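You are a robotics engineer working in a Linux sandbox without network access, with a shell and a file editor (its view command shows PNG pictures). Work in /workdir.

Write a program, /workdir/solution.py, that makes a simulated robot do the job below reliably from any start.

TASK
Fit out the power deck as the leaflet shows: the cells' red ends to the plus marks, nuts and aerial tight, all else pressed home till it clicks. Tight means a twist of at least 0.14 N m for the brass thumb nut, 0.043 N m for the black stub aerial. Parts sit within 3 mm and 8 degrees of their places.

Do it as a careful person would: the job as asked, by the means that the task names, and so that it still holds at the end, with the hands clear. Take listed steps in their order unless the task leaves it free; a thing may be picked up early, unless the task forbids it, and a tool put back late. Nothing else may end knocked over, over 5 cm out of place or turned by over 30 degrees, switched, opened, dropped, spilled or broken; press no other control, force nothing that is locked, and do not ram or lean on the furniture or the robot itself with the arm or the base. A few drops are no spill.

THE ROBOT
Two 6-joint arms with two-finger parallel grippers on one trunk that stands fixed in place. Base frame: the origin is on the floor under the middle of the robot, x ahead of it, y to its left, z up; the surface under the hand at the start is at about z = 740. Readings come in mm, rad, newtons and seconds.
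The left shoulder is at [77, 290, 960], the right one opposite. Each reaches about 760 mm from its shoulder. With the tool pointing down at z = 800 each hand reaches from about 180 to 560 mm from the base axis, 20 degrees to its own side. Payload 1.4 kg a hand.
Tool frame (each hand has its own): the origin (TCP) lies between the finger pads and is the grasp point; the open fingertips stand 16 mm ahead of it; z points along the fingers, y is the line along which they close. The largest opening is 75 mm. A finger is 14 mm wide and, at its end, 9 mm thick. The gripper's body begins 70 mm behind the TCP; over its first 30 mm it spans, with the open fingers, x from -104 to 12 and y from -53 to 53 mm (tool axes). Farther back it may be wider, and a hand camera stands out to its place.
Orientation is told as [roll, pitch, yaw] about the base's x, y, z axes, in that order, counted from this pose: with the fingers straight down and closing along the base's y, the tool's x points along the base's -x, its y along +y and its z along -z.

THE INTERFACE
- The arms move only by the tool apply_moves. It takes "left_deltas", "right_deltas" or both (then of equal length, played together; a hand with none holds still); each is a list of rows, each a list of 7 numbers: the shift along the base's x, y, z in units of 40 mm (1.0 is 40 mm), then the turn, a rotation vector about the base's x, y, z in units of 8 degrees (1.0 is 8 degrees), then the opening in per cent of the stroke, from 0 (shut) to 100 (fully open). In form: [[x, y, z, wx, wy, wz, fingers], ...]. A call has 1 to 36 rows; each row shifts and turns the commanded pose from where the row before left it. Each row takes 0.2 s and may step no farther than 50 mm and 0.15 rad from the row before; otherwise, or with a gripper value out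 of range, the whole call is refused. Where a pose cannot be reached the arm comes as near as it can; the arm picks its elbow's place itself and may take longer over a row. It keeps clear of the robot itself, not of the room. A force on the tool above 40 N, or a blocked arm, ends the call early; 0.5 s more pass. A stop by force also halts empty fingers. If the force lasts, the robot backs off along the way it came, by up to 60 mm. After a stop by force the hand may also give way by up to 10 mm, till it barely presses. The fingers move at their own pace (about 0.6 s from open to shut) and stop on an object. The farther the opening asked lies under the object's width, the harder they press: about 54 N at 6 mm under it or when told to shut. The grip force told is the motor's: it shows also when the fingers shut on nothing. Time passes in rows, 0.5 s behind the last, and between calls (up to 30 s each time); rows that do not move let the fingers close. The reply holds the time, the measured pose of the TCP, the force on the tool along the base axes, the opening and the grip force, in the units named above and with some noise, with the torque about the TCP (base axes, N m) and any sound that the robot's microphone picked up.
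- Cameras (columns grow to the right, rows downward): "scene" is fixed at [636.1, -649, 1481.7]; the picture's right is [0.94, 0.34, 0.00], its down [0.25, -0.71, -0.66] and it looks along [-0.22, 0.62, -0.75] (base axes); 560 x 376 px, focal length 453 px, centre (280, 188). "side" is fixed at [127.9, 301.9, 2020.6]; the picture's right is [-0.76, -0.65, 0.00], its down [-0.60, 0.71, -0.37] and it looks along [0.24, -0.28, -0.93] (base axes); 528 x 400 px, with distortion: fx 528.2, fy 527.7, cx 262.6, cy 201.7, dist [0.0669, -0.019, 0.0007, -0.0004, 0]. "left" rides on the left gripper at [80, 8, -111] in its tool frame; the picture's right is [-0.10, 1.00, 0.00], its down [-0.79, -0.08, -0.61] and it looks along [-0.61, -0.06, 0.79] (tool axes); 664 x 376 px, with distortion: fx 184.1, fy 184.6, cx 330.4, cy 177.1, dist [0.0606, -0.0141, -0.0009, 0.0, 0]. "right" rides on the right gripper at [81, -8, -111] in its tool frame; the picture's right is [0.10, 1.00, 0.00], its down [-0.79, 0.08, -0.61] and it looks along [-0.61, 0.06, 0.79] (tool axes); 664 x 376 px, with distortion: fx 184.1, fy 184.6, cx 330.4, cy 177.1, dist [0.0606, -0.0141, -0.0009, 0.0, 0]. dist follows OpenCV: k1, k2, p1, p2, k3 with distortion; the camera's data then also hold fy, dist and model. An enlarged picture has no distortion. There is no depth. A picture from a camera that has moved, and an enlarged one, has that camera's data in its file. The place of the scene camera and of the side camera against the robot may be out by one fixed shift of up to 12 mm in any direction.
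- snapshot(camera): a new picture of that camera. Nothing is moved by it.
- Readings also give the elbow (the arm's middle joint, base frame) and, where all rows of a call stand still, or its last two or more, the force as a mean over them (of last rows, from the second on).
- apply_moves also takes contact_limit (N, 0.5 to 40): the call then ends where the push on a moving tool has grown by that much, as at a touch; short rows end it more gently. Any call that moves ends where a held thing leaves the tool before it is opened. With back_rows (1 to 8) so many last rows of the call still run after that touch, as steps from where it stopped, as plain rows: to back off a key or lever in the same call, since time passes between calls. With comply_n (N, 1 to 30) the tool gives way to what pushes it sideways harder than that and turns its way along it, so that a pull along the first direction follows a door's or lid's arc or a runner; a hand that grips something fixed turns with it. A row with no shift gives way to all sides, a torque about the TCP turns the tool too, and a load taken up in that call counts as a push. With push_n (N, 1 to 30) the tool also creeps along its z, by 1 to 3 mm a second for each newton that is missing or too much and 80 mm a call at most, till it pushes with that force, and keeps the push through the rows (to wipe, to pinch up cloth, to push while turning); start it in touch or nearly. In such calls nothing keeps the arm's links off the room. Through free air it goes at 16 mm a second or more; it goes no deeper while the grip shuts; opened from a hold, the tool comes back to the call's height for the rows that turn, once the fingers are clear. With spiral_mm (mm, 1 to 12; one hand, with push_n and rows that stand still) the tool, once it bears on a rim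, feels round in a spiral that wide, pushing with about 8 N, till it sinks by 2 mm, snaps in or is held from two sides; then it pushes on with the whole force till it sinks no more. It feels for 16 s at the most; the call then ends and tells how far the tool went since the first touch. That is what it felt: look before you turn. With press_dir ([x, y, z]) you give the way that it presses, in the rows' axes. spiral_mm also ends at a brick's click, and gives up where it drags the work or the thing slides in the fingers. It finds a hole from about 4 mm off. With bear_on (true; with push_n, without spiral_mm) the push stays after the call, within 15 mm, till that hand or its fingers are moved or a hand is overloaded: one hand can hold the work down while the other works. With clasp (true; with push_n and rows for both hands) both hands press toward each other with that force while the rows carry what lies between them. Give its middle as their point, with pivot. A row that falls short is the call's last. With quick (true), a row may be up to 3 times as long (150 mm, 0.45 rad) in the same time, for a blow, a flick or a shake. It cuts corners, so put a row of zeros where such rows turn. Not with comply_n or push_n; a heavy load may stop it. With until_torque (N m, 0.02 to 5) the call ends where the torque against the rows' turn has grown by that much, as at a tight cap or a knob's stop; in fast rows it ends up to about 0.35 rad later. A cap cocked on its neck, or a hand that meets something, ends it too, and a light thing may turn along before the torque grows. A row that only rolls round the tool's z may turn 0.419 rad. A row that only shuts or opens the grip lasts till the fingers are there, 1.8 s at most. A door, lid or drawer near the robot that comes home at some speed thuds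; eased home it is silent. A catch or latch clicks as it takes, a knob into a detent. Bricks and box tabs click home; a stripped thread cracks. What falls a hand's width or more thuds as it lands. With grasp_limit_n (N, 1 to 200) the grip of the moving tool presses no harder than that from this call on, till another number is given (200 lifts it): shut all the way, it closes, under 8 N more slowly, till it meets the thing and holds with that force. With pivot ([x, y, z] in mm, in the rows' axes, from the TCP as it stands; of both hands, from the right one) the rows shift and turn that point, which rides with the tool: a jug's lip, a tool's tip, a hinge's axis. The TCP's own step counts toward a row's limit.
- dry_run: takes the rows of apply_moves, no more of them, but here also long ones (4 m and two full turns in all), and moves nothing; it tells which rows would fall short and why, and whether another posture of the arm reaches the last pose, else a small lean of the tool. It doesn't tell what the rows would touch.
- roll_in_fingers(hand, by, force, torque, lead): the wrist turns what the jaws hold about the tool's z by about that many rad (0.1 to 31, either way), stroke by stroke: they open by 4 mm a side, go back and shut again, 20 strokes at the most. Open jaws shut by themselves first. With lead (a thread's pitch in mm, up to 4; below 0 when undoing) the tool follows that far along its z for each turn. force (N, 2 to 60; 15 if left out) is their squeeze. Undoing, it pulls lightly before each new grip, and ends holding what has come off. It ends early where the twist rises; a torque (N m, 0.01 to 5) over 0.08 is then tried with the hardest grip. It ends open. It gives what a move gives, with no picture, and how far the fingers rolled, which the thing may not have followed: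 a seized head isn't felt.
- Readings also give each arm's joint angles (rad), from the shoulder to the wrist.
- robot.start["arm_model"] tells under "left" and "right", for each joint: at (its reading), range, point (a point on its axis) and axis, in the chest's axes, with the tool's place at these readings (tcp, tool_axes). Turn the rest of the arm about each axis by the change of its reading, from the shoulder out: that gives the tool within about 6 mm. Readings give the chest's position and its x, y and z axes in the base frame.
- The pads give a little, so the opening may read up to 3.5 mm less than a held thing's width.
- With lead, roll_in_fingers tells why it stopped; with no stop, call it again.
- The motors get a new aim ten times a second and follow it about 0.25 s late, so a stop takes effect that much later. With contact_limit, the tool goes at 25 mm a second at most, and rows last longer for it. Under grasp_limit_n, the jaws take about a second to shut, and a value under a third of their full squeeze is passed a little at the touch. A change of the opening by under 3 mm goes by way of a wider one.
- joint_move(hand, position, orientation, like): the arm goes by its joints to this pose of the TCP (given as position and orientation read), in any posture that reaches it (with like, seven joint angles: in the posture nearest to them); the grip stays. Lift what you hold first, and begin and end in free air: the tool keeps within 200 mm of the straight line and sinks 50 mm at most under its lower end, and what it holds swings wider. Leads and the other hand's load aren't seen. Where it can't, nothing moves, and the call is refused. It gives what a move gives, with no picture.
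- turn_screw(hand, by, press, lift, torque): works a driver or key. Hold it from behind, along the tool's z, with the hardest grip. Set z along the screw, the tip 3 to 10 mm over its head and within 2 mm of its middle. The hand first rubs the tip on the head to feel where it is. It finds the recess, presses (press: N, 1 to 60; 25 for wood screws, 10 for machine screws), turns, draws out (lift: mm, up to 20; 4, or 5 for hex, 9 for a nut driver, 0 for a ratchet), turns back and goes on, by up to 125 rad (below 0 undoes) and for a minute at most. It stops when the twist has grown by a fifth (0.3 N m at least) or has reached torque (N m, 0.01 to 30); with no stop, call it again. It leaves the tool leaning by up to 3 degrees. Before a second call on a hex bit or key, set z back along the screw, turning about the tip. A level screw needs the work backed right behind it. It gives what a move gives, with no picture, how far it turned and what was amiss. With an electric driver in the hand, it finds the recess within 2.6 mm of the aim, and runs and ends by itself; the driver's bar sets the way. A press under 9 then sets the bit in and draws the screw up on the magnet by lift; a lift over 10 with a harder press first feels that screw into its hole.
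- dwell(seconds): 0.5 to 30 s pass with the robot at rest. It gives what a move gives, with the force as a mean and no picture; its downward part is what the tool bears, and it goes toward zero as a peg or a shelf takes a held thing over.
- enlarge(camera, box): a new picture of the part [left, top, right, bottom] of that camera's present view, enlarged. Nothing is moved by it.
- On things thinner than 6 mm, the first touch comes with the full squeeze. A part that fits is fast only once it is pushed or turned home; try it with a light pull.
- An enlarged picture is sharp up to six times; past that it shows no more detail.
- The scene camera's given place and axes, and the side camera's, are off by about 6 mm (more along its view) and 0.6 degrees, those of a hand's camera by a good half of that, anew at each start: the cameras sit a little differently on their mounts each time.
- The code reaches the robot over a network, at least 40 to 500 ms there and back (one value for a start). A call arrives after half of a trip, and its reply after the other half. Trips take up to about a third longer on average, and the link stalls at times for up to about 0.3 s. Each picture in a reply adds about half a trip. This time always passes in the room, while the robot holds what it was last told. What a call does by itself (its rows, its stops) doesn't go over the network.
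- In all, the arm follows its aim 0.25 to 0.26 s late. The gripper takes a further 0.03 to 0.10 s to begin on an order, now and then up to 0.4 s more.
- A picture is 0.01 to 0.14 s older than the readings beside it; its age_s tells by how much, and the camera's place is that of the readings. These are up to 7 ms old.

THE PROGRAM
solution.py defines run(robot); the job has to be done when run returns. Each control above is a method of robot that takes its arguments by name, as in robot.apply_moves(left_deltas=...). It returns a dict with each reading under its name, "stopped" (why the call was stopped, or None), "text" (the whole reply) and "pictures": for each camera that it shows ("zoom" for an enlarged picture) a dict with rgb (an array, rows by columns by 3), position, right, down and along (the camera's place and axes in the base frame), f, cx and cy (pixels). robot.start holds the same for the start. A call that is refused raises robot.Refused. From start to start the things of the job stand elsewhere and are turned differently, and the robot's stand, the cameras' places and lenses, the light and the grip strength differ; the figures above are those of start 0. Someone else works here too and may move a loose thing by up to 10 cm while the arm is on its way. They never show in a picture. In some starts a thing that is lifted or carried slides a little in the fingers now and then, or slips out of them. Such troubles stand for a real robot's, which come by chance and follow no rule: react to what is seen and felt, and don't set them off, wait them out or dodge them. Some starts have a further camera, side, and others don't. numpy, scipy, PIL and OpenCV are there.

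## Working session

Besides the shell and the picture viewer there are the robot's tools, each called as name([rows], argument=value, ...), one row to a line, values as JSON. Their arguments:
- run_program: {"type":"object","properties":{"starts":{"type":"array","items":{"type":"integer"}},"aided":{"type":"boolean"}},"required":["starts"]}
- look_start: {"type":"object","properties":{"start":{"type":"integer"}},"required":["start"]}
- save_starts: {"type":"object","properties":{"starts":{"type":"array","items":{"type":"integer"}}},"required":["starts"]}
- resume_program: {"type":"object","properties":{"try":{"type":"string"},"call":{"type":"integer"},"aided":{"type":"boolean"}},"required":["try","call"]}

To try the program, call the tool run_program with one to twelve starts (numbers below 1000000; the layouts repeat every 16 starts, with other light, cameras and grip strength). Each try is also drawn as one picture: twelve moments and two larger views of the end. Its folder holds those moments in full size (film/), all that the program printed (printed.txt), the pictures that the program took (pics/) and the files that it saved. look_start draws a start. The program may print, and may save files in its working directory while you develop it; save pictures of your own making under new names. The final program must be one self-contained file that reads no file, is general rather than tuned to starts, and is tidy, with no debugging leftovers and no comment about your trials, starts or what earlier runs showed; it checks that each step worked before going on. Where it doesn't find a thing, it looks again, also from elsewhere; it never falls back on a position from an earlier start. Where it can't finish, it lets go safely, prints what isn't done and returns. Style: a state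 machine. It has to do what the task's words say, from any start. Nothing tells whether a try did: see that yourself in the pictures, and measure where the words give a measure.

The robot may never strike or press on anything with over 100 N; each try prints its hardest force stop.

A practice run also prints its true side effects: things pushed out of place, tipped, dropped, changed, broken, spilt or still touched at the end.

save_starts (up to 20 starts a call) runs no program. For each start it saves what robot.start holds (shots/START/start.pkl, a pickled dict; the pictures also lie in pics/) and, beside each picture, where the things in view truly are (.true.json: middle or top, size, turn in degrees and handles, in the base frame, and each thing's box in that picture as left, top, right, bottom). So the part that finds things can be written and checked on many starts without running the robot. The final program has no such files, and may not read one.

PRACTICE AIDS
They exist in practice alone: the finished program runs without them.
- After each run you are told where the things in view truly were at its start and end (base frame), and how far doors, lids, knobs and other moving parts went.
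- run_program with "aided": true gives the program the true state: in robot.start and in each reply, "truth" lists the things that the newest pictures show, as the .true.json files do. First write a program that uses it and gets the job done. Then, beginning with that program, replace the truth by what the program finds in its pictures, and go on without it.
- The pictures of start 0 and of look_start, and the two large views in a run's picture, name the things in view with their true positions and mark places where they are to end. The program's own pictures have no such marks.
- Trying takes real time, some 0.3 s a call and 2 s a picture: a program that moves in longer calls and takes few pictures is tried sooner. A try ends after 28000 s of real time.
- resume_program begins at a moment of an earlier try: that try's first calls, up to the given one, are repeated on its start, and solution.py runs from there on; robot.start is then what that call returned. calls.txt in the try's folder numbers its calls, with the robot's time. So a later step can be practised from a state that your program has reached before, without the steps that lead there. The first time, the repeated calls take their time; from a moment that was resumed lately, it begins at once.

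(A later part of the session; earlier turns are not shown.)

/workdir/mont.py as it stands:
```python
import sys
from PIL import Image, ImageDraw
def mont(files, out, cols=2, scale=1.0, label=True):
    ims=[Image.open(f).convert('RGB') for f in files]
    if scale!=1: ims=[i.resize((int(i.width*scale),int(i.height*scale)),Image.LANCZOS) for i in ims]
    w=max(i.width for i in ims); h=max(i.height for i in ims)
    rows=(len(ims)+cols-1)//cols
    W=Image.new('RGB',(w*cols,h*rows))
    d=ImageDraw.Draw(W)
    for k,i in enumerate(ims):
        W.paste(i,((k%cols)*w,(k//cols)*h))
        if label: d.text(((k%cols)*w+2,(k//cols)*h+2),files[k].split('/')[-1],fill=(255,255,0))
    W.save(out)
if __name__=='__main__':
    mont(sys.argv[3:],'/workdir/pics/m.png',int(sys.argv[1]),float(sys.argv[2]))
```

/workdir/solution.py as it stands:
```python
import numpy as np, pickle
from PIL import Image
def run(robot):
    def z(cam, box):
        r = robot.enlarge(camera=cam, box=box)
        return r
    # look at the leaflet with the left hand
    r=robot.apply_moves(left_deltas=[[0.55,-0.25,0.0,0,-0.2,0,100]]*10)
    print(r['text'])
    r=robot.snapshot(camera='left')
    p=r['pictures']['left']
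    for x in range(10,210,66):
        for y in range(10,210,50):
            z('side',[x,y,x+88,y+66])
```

View /workdir/pics/leaflet.png

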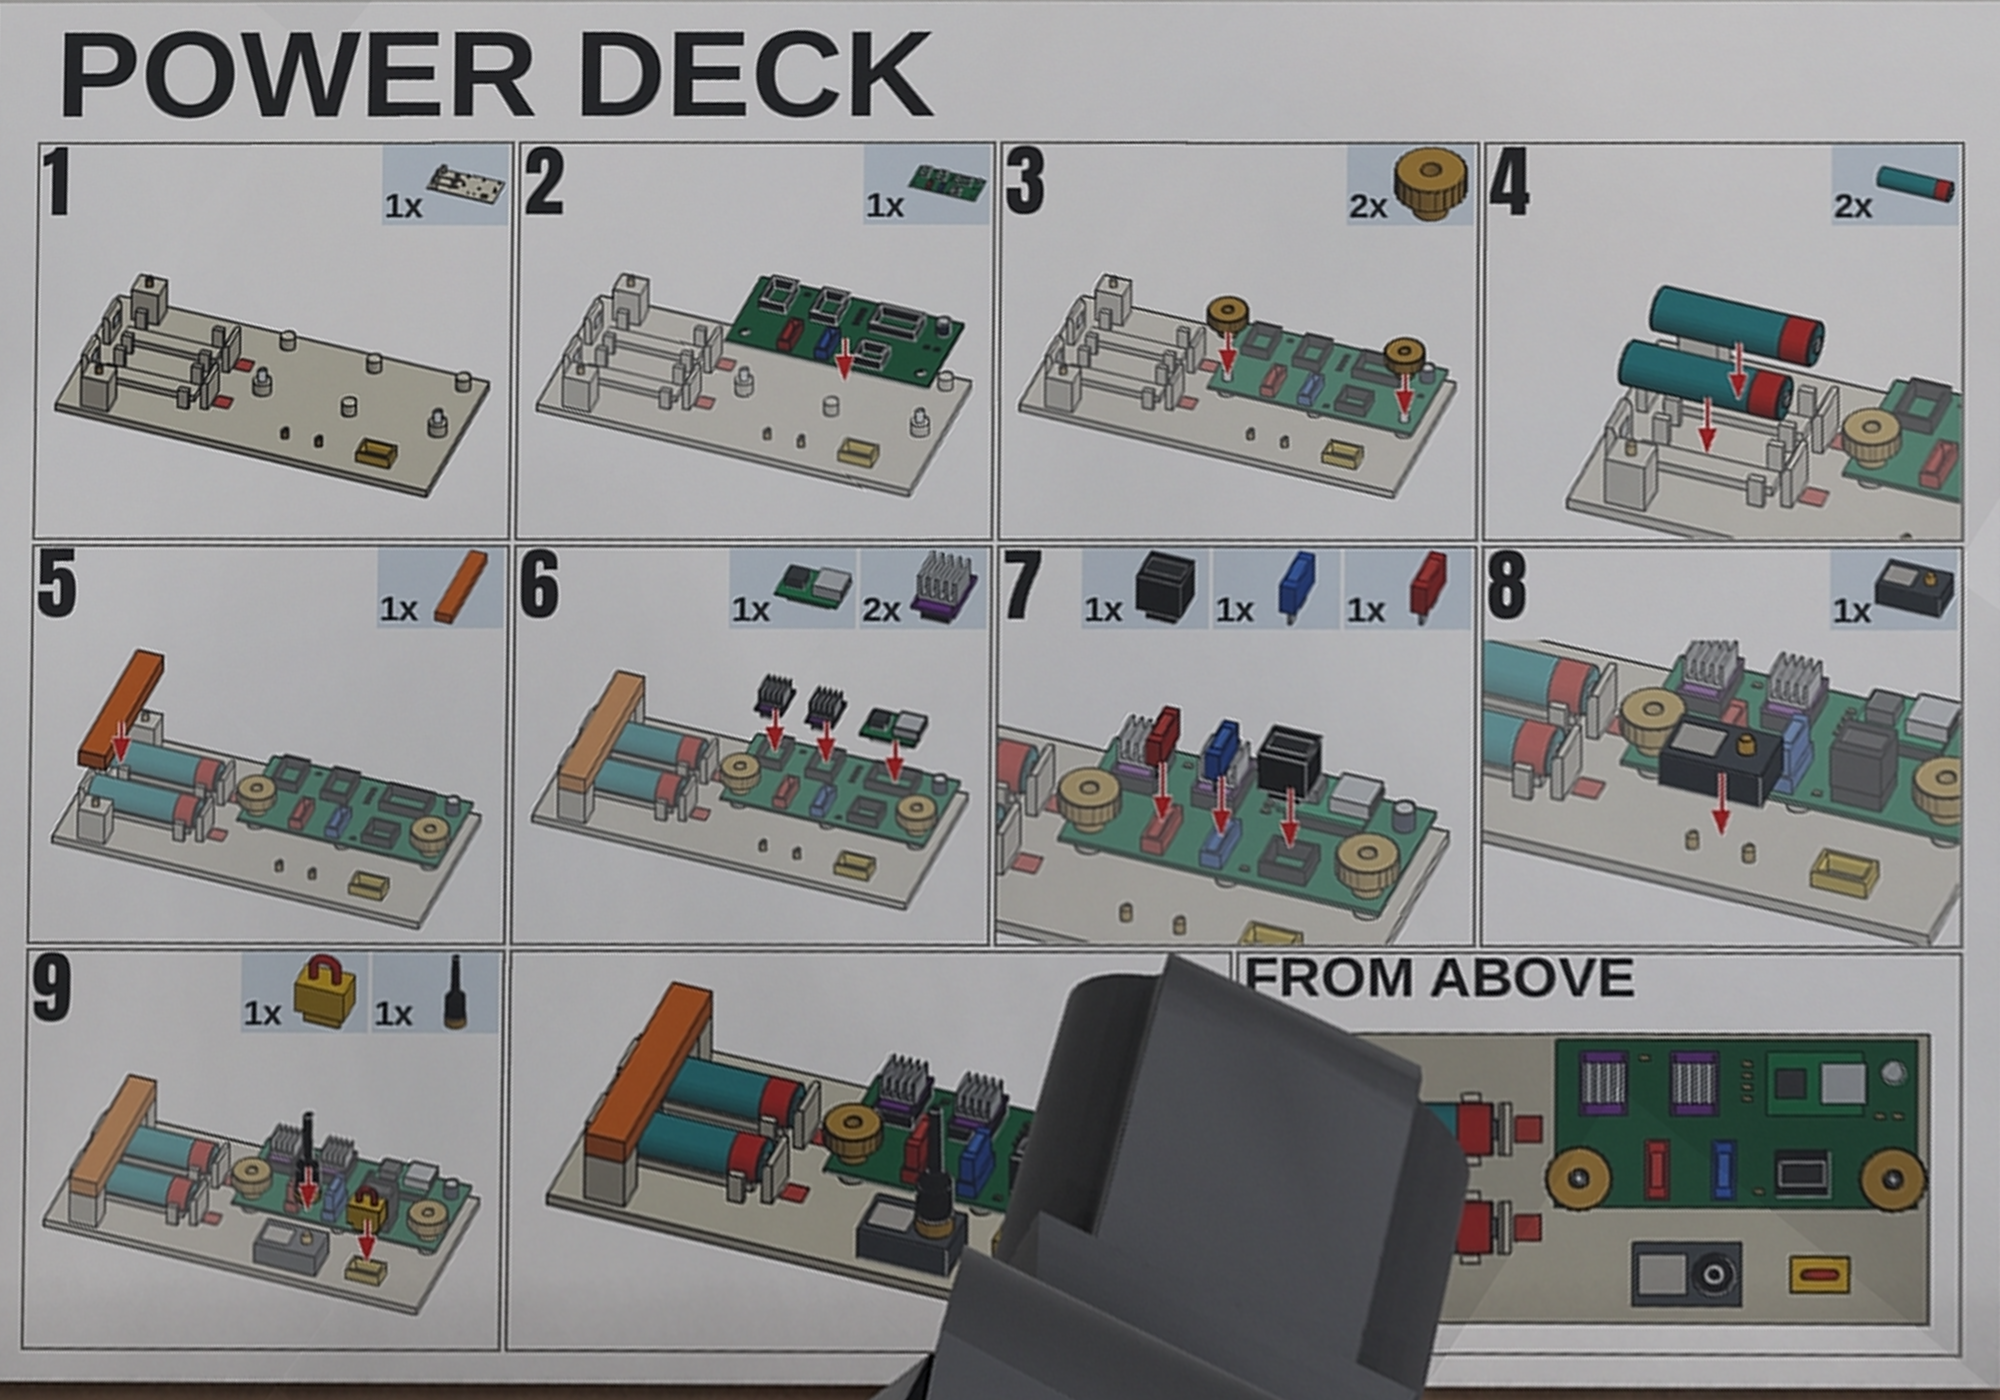

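```bash
mkdir -p /workdir/src /workdir/dev; cd /workdir
cat > src/a_geom.py <<'EOF'
import math

import cv2
import numpy as np
from scipy import ndimage, optimize
from scipy.spatial.transform import Rotation

# ---------------------------------------------------------------------------
# Geometry: poses are 4 x 4 matrices, lengths are in mm, angles in rad
# ---------------------------------------------------------------------------

TABLE_Z = 740.0
DEG = math.pi / 180
TOOL_DOWN = np.diag([-1.0, 1.0, -1.0])


def rot(vector):
    return cv2.Rodrigues(np.asarray(vector, float).reshape(3, 1))[0]


def rotvec(matrix):
    return Rotation.from_matrix(matrix[:3, :3]).as_rotvec()


def rot_x(a):
    return rot([a, 0, 0])


def rot_y(a):
    return rot([0, a, 0])


def rot_z(a):
    return rot([0, 0, a])


def pose(place=(0, 0, 0), turn=None):
    out = np.eye(4)
    out[:3, 3] = place
    if turn is not None:
        out[:3, :3] = turn
    return out


def inv(p):
    return pose(-p[:3, :3].T @ p[:3, 3], p[:3, :3].T)


def apply(p, points):
    return np.asarray(points, float) @ p[:3, :3].T + p[:3, 3]


def shifted(p, by):
    out = p.copy()
    out[:3, 3] += by
    return out


def twist(x):
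    """The pose of a shift x[:3] and a rotation vector x[3:6]."""
    return pose(x[:3], rot(x[3:6]))


def untwist(p):
    return np.r_[p[:3, 3], rotvec(p)]


def difference(a, b):
    """Shift and rotation vector, in base axes, that lead from pose a to pose b."""
    return np.r_[b[:3, 3] - a[:3, 3], rotvec(b[:3, :3] @ a[:3, :3].T)]


def moved(p, by):
    return pose(p[:3, 3] + by[:3], rot(by[3:6]) @ p[:3, :3])


def yaw_of(p):
    return math.atan2(p[1, 0], p[0, 0])


def wrap(a):
    return (a + math.pi) % (2 * math.pi) - math.pi


def norm(v):
    return float(np.linalg.norm(v))


def unit(v):
    return np.asarray(v, float) / norm(v)


def tool_pose(position, orientation):
    return pose(position, Rotation.from_euler('xyz', orientation).as_matrix() @ TOOL_DOWN)
EOF
cat > dev/kin_test.py <<'EOF'
import sys,pickle
exec(open('src/a_geom.py').read())
for s in [0,1,12]:
    st=pickle.load(open(f'shots/{s}/start.pkl','rb'))
    for h in ['left','right']:
        m=st['arm_model'][h]
        idx=[0,1,3,4,5,6]
        at=np.array(m['at'])[idx]; P=np.array(m['point'])[idx]; A=np.array(m['axis'])[idx]
        A/=np.linalg.norm(A,axis=1)[:,None]
        T0=pose(m['tcp'],np.array(m['tool_axes']).T)
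        q=np.array([0,0,np.pi/2,np.pi/2,np.pi/2,0])
        T=np.eye(4); out=[]
        for i in range(6):
            out.append((apply(T,P[i]).round(1),(T[:3,:3]@A[i]).round(4)))
            R=rot(A[i]*(q[i]-at[i])); T=T@pose(P[i]-R@P[i],R)
        print(s,h,out); print((T@T0).round(3))
    print({c:(p['rgb'].shape,p['f'],p['position'],p.get('dist')) for c,p in st['pictures'].items()})
for s in range(16):
    st=pickle.load(open(f'shots/{s}/start.pkl','rb'))
    print(s,st['left_position'],st['right_position'],[(c,p['rgb'].shape[:2],round(p['f']),p['position'].round().tolist() if c in('scene','side') else '', 'dist' in p) for c,p in st['pictures'].items()])
EOF
python3 dev/kin_test.py | cut -c1-700 | sed 's/array//g' | tail -42
```

```text
 [  -0.       1.       0.    -299.957]
 [   0.       0.      -1.      83.631]
 [   0.       0.       0.       1.   ]]
{'scene': ((376, 560, 3), 452.9, ([ 636.1, -649. , 1481.7]), None), 'right': ((376, 664, 3), 184.1, ([ 227.9, -137.5, 1069.7]), ([ 0.0606, -0.0141, -0.0009,  0.    ,  0.    ])), 'left': ((376, 664, 3), 184.1, ([ 223.1,  150. , 1091.2]), ([ 0.0606, -0.0141, -0.0009,  0.    ,  0.    ])), 'side': ((400, 528, 3), 528.2, ([ 127.9,  301.9, 2020.6]), ([ 0.0669, -0.019 ,  0.0007, -0.0004,  0.    ]))}
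1 left [(([ 60. , 300. , -40.9]), ([ 0.,  0., -1.])), (([ 80.1, 300. ,   0. ]), ([0., 1., 0.])), (([ 80. , 300. , 263.9]), ([0., 1., 0.])), (([325. , 300. , 323.9]), ([ 0.,  1., -0.])), (([364.5, 299.9, 250. ]), ([ 1.e+00, -0.e+00, -1.e-04])), (([325. , 300. , 214.6]), ([ 1.e-04, -0.e+00,  1.e+00]))]
[[ -1.      0.     -0.    280.973]
 [  0.      1.      0.    300.012]
 [  0.      0.     -1.     83.634]
 [  0.      0.      0.      1.   ]]
1 right [(([  60. , -300. ,  -40.9]), ([0., 0., 1.])), (([  80., -300.,    0.]), ([0., 1., 0.])), (([  80., -300.,  264.]), ([ 0.,  1., -0.])), (([ 325., -300.,  324.]), ([0., 1., 0.])), (([ 364.5, -300.1,  250. ]), ([-1.e+00,  0.e+00,  2.e-04])), (([ 325. , -300. ,  214.7]), ([-2.e-04, -0.e+00, -1.e+00]))]
[[  -1.       0.      -0.     280.976]
 [   0.       1.      -0.    -299.966]
 [   0.      -0.      -1.      83.751]
 [   0.       0.       0.       1.   ]]
{'scene': ((376, 560, 3), 494.0, ([ 768.8, -561.4, 1604.2]), None), 'right': ((376, 664, 3), 184.1, ([ 179.9, -467.6, 1069. ]), ([ 0.0606, -0.0141, -0.0009,  0.    ,  0.    ])), 'left': ((376, 664, 3), 184.1, ([ 269.7,  189.8, 1070.1]), ([ 0.0606, -0.0141, -0.0009,  0.    ,  0.    ])), 'side': ((400, 528, 3), 489.3, ([ 160.7, -266.6, 1802.9]), ([ 0.0669, -0.019 ,  0.0007, -0.0004,  0.    ]))}
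12 left [(([ 60. , 300. , -40.9]), ([ 0.,  0., -1.])), (([ 80., 300.,   0.]), ([-0.,  1.,  0.])), (([ 80. , 299.9, 264. ]), ([-0.,  1., -0.])), (([325., 300., 324.]), ([-0.,  1., -0.])), (([364.5, 300. , 250.1]), ([1.e+00, 0.e+00, 1.e-04])), (([325. , 300.1, 214.7]), ([-1.e-04,  0.e+00,  1.e+00]))]
[[ -1.     -0.      0.    281.005]
 [ -0.      1.     -0.    300.042]
 [ -0.     -0.     -1.     83.684]
 [  0.      0.      0.      1.   ]]
12 right [(([  60. , -300. ,  -40.9]), ([0., 0., 1.])), (([  80., -300.,    0.]), ([1.e-04, 1.e+00, 0.e+00])), (([  80. , -299.9,  264. ]), ([ 1.e-04,  1.e+00, -0.e+00])), (([ 324.9, -300. ,  324. ]), ([ 1.e-04,  1.e+00, -0.e+00])), (([ 364.5, -300. ,  250. ]), ([-1.e+00,  1.e-04, -2.e-04])), (([ 325. , -300.1,  214.7]), ([ 2.e-04,  1.e-04, -1.e+00]))]
[[  -1.       0.       0.     281.029]
 [   0.       1.       0.    -299.971]
 [  -0.       0.      -1.      83.693]
 [   0.       0.       0.       1.   ]]
{'scene': ((376, 560, 3), 516.5, ([ 705.9, -553.9, 1431. ]), None), 'right': ((376, 664, 3), 184.1, ([ 236.2, -354.9, 1068.3]), ([ 0.0606, -0.0141, -0.0009,  0.    ,  0.    ])), 'left': ((376, 664, 3), 184.1, ([ 221.8,  364.6, 1069.5]), ([ 0.0606, -0.0141, -0.0009,  0.    ,  0.    ])), 'side': ((400, 528, 3), 520.9, ([ 479.5, -116.4, 1817.1]), ([ 0.0669, -0.019 ,  0.0007, -0.0004,  0.    ]))}
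0 [302.5, 141.6, 980.2] [308.7, -128.3, 959.0] [('scene', (376, 560), 453, [636.0, -649.0, 1482.0], False), ('right', (376, 664), 184, '', True), ('left', (376, 664), 184, '', True), ('side', (400, 528), 528, [128.0, 302.0, 2021.0], True)]
1 [349.8, 183.3, 959.1] [260.5, -460.7, 957.9] [('scene', (376, 560), 494, [769.0, -561.0, 1604.0], False), ('right', (376, 664), 184, '', True), ('left', (376, 664), 184, '', True), ('side', (400, 528), 489, [161.0, -267.0, 1803.0], True)]
2 [334.7, 263.4, 958.8] [294.9, -402.2, 955.4] [('scene', (376, 560), 395, [735.0, 382.0, 1588.0], False), ('right', (376, 664), 184, '', True), ('left', (376, 664), 184, '', True), ('side', (400, 528), 453, [123.0, -203.0, 1740.0], True)]
3 [338.2, 203.8, 958.9] [306.4, -133.5, 959.0] [('scene', (376, 560), 366, [720.0, -428.0, 1592.0], False), ('right', (376, 664), 184, '', True), ('left', (376, 664), 184, '', True), ('side', (400, 528), 528, [-327.0, -723.0, 2234.0], True)]
4 [345.6, 193.5, 958.6] [271.6, -451.7, 991.4] [('scene', (376, 560), 449, [701.0, -570.0, 1608.0], False), ('right', (376, 664), 184, '', True), ('left', (376, 664), 184, '', True), ('side', (400, 528), 510, [143.0, -394.0, 1780.0], True)]
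5 [306.2, 134.8, 982.3] [322.7, -89.1, 958.8] [('scene', (376, 560), 444, [815.0, -382.0, 1488.0], False), ('right', (376, 664), 184, '', True), ('left', (376, 664), 184, '', True), ('side', (400, 528), 455, [205.0, -512.0, 1489.0], True)]
6 [267.7, 50.0, 980.8] [336.1, -257.1, 1021.4] [('scene', (376, 560), 477, [195.0, -800.0, 1467.0], False), ('right', (376, 664), 184, '', True), ('left', (376, 664), 184, '', True), ('side', (400, 528), 521, [688.0, -355.0, 2051.0], True)]
7 [320.8, 230.5, 985.4] [298.2, -401.4, 957.1] [('scene', (376, 560), 432, [814.0, -641.0, 1383.0], False), ('right', (376, 664), 184, '', True), ('left', (376, 664), 184, '', True), ('side', (400, 528), 420, [219.0, -44.0, 1779.0], True)]
8 [366.4, 295.1, 958.6] [287.1, -422.9, 1012.8] [('scene', (376, 560), 502, [800.0, -691.0, 1368.0], False), ('right', (376, 664), 184, '', True), ('left', (376, 664), 184, '', True), ('side', (400, 528), 436, [80.0, -56.0, 1770.0], True)]
9 [273.2, 22.9, 959.1] [281.1, -277.2, 992.0] [('scene', (376, 560), 398, [701.0, 312.0, 1537.0], False), ('right', (376, 664), 184, '', True), ('left', (376, 664), 184, '', True), ('side', (400, 528), 528, [-34.0, 29.0, 1999.0], True)]
10 [321.6, 91.8, 959.0] [309.3, -245.9, 958.5] [('scene', (376, 560), 429, [745.0, -628.0, 1420.0], False), ('right', (376, 664), 184, '', True), ('left', (376, 664), 184, '', True), ('side', (400, 528), 482, [41.0, -10.0, 1716.0], True)]
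11 [296.7, 152.7, 1014.7] [271.4, -450.9, 988.4] [('scene', (376, 560), 418, [525.0, -551.0, 1624.0], False), ('right', (376, 664), 184, '', True), ('left', (376, 664), 184, '', True), ('side', (400, 528), 443, [84.0, -124.0, 1749.0], True)]
12 [302.6, 356.5, 958.5] [315.6, -348.0, 957.1] [('scene', (376, 560), 516, [706.0, -554.0, 1431.0], False), ('right', (376, 664), 184, '', True), ('left', (376, 664), 184, '', True), ('side', (400, 528), 521, [480.0, -116.0, 1817.0], True)]
13 [348.7, 231.7, 958.7] [279.4, -434.2, 979.4] [('scene', (376, 560), 478, [742.0, -583.0, 1563.0], False), ('right', (376, 664), 184, '', True), ('left', (376, 664), 184, '', True), ('side', (400, 528), 492, [161.0, -266.0, 1770.0], True)]
14 [279.3, 182.6, 1010.2] [282.3, -427.3, 957.1] [('scene', (376, 560), 405, [718.0, 592.0, 1410.0], False), ('right', (376, 664), 184, '', True), ('left', (376, 664), 184, '', True), ('side', (400, 528), 376, [291.0, -229.0, 1768.0], True)]
15 [299.1, 149.5, 995.7] [280.5, -431.8, 1011.8] [('scene', (376, 560), 492, [644.0, -754.0, 1348.0], False), ('right', (376, 664), 184, '', True), ('left', (376, 664), 184, '', True), ('side', (400, 528), 463, [232.0, -234.0, 1753.0], True)]
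```

```bash
cd /workdir; cat > src/b_kin.py <<'EOF'


# ---------------------------------------------------------------------------
# Arm kinematics
# ---------------------------------------------------------------------------

JOINTS = [0, 1, 3, 4, 5, 6]
UPRIGHT = np.array([0, 0, 90, 90, 90, 0]) * DEG


class Kinematics:
    """Forward and inverse kinematics of one arm, from the robot's own arm model."""

    def __init__(self, start, side):
        model = start['arm_model'][side]
        chest = pose(start['chest position'])
        at = np.array(model['at'])[JOINTS]
        self.limits = np.array(model['range'])[JOINTS]
        self.points, self.axes = [], []
        link = chest
        for point, axis, turn in zip(np.array(model['point'])[JOINTS], np.array(model['axis'])[JOINTS], UPRIGHT - at):
            self.points.append(apply(link, point))
            self.axes.append(np.round(link[:3, :3] @ unit(axis)))
            link = link @ self.about(point, unit(axis), turn)
        self.points, self.axes = np.array(self.points), np.array(self.axes)
        self.tcp = pose(apply(link, model['tcp']), TOOL_DOWN)
        self.foot = np.r_[self.points[0, :2], 0.0]
        wrist = np.r_[self.points[5, :2], self.points[4, 2]]
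        self.wrist_in_tool = apply(inv(self.tcp), wrist)
        self.wrist_drop = self.points[3, 2] - wrist[2]

    @staticmethod
    def about(point, axis, angle):
        turn = rot(axis * angle)
        return pose(point - turn @ point, turn)

    def frames(self, q):
        """The tool's pose, and each joint's point and axis, at joint angles q."""
        link, points, axes = np.eye(4), [], []
        for point, axis, turn in zip(self.points, self.axes, q - UPRIGHT):
            points.append(apply(link, point))
            axes.append(link[:3, :3] @ axis)
            link = link @ self.about(point, axis, turn)
        return link @ self.tcp, np.array(points), np.array(axes)

    def forward(self, q):
        return self.frames(q)[0]

    def jacobian(self, q):
        tool, points, axes = self.frames(q)
        return np.vstack([np.cross(axes, tool[:3, 3] - points).T, axes.T])

    def inverse(self, tool):
        """Joint angles for a tool pose, or None where the wrist is too far out."""
        wrist = apply(tool, self.wrist_in_tool) - self.foot
        azimuth = math.atan2(wrist[1], wrist[0])
        turn = rot_z(-azimuth) @ tool[:3, :3] @ TOOL_DOWN
        pitch = math.atan2(turn[0, 2], turn[2, 2])
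        lean = -math.asin(np.clip(turn[1, 2], -1, 1))
        roll = math.atan2(turn[1, 0], turn[1, 1])
        shoulder, elbow, knuckle = ((p - self.foot)[[0, 2]] for p in self.points[1:4])
        reach = np.array([norm(wrist[:2]) + self.wrist_drop * math.sin(pitch),
                          wrist[2] + self.wrist_drop * math.cos(pitch)]) - shoulder
        upper, fore = elbow - shoulder, knuckle - elbow
        a, b, c = norm(upper), norm(fore), norm(reach)
        if not abs(a - b) + 20 < c < a + b - 0.5:
            return None
        rise = math.atan2(reach[1], reach[0])
        q2 = math.atan2(upper[1], upper[0]) - rise - math.acos((a * a + c * c - b * b) / (2 * a * c))
        q23 = math.atan2(fore[1], fore[0]) - rise + math.acos((b * b + c * c - a * a) / (2 * b * c))
        return UPRIGHT + [azimuth * self.axes[0, 2], q2, q23 - q2, pitch - q23,
                          lean * self.axes[4, 0], roll * self.axes[5, 2]]

    def margin(self, tool):
        """How far the nearest joint is from its end at this pose; negative if out of reach."""
        q = self.inverse(tool)
        if q is None:
            return -1.0
        room = np.minimum(q - self.limits[:, 0], self.limits[:, 1] - q)
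        room[2] = min(room[2], q[2] - 0.36)
        return float(room.min())
EOF
cat > dev/kin_test.py <<'EOF'
import sys,pickle
exec(open('src/a_geom.py').read());exec(open('src/b_kin.py').read())
np.set_printoptions(precision=3,suppress=True,linewidth=160)
st=pickle.load(open(f'shots/0/start.pkl','rb'))
for h in ['left','right']:
    k=Kinematics(st,h)
    q=np.array(st[h+'_joint angles'])[JOINTS]
    print(k.forward(q)[:3,3],st[h+'_position'],k.inverse(tool_pose(st[h+'_position'],st[h+'_orientation'])),q)
    q=np.array([.3,.7,1.2,.8,1.9,-1.1]); print(k.inverse(k.forward(q)))
k=Kinematics(st,'left')
print(k.inverse(tool_pose([421.8, 102.2, 1020.8],[-0.004, -0.693, 0.005])),[0.599, 0.14, 0.0, 1.607, 0.792, 1.939, 0.487])
# max radial reach for tilt, height, roll
for z in [756,800,850,900]:
  for yaw in [0,90]:
    out=[]
    for tilt in [0,10,20,30,45]:
        rs=[r for r in range(100,800,5) if k.margin(pose([60+r,300,z],rot_y(-tilt*DEG)@rot_z(yaw*DEG)@TOOL_DOWN))>0.03]
        out.append((min(rs),max(rs)) if rs else None)
    print(z,yaw,out)
EOF
python3 dev/kin_test.py
```

```text
[302.74  141.568 980.127] [302.5, 141.6, 980.2] [0.504 0.21  1.591 1.34  1.569 0.501] [0.504 0.211 1.59  1.34  1.569 0.503]
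[ 0.3  0.7  1.2  0.8  1.9 -1.1]
[ 308.689 -128.125  958.67 ] [308.7, -128.3, 959.0] [0.529 0.255 1.619 1.264 1.567 0.529] [0.529 0.255 1.62  1.262 1.567 0.529]
[ 0.3  0.7  1.2  0.8  1.9 -1.1]
[0.599 0.14  1.605 0.795 1.938 0.487] [0.599, 0.14, 0.0, 1.607, 0.792, 1.939, 0.487]
756 0 [(100, 485), (105, 530), (150, 570), (195, 615), (255, 670)]
756 90 [(100, 530), (140, 570), (185, 610), (225, 650), (270, 700)]
800 0 [(100, 480), (100, 525), (110, 565), (165, 610), (245, 670)]
800 90 [(100, 525), (100, 565), (155, 610), (210, 650), (275, 700)]
850 0 [(100, 470), (100, 515), (100, 555), (100, 600), (140, 665)]
850 90 [(100, 515), (100, 555), (100, 600), (100, 640), (100, 695)]
900 0 [(100, 450), (100, 495), (100, 540), (100, 585), (115, 650)]
900 90 [(100, 490), (100, 540), (100, 585), (100, 630), (100, 690)]
```

```bash
cd /workdir; cat > dev/log.py <<'EOF'


# ---- development only ----
import pickle as _pickle, time as _time
np.set_printoptions(precision=2, suppress=True, linewidth=200)
class Logged:
    def __init__(self, robot):
        self._r = robot; self.Refused = robot.Refused; self.start = robot.start; self.log = []; self.n = 0
        self.f = open('log.pkl', 'wb')
        self._put('start', {}, robot.start, 0)
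    def _put(self, name, kw, r, dt):
        r2 = dict(r); r2['pictures'] = {c: {k: v for k, v in p.items() if k != 'rgb'} for c, p in r.get('pictures', {}).items()}
        _pickle.dump((self.n, name, kw, r2, dt), self.f); self.f.flush(); self.n += 1
    def __getattr__(self, name):
        def call(**kw):
            t = _time.time()
            r = getattr(self._r, name)(**kw)
            self._put(name, kw, r, _time.time() - t)
            return r
        return call
EOF
cat > dev/e1.py <<'EOF'
def run(robot):
    robot=Logged(robot)
    h='right'
    cmd=tool_pose(robot.start[h+'_position'],robot.start[h+'_orientation'])
    def go(T,g=100,tag='',extra=0,**kw):
        nonlocal cmd
        d=difference(cmd,T); n=max(1,int(np.ceil(max(norm(d[:3])/30,norm(d[3:])/0.14))))
        row=list(d[:3]/n/40)+list(d[3:]/n/(8*DEG))+[g]
        r=robot.apply_moves(**{h+'_deltas':[row]*n+[[0]*6+[g]]*extra},**kw)
        cmd=T
        M=tool_pose(r[h+'_position'],r[h+'_orientation']); e=difference(cmd,M)
        print(tag,'t',r['t'],'cmd',cmd[:3,3],'err',e[:3],e[3:]/DEG,'F',r[h+'_contact_force'],r[h+'_wrist_torque'],'gap',r[h+'_finger_gap'],r[h+'_grip_force'],r['stopped'])
        return r
    T=pose([380,-100,850],rot_z(0)@TOOL_DOWN)
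    go(T); go(T); go(T,extra=5)
    for ax in range(3):
        for s in [0.3]*5+[-0.3]*7+[2,2,-2,-2,1,-1]:
            T=shifted(T,np.eye(3)[ax]*s); go(T,tag=f'ax{ax} {s}')
    for ax in range(3):
        for s in [0.5]*3+[-0.5]*4:
            T=moved(T,np.r_[0,0,0,np.eye(3)[ax]*s*DEG]); go(T,tag=f'rot{ax} {s}')
    for g in [50,20,10,8,0]:
        go(T,g,extra=3)
    T=pose([450,-200,800],rot_z(0.5)@TOOL_DOWN)
    go(T,0)
    for i in range(3):
        r=go(shifted(T,[0,0,-70]),0,contact_limit=3+2*i,tag='touch')
        print(r['text'])
        cmd=tool_pose(r[h+'_position'],r[h+'_orientation'])
        go(cmd,0,extra=3)
        go(shifted(cmd,[0,0,10]),0)
    r=go(cmd,0,push_n=10,extra=15,tag='push'); print(r['text'])
    r=go(cmd,0,extra=3,tag='after'); 
    r=go(shifted(cmd,[0,0,10]),0,extra=3,tag='after'); 
EOF
cat src/a_geom.py src/b_kin.py dev/log.py dev/e1.py > solution.py
```

```text
(no output)
```

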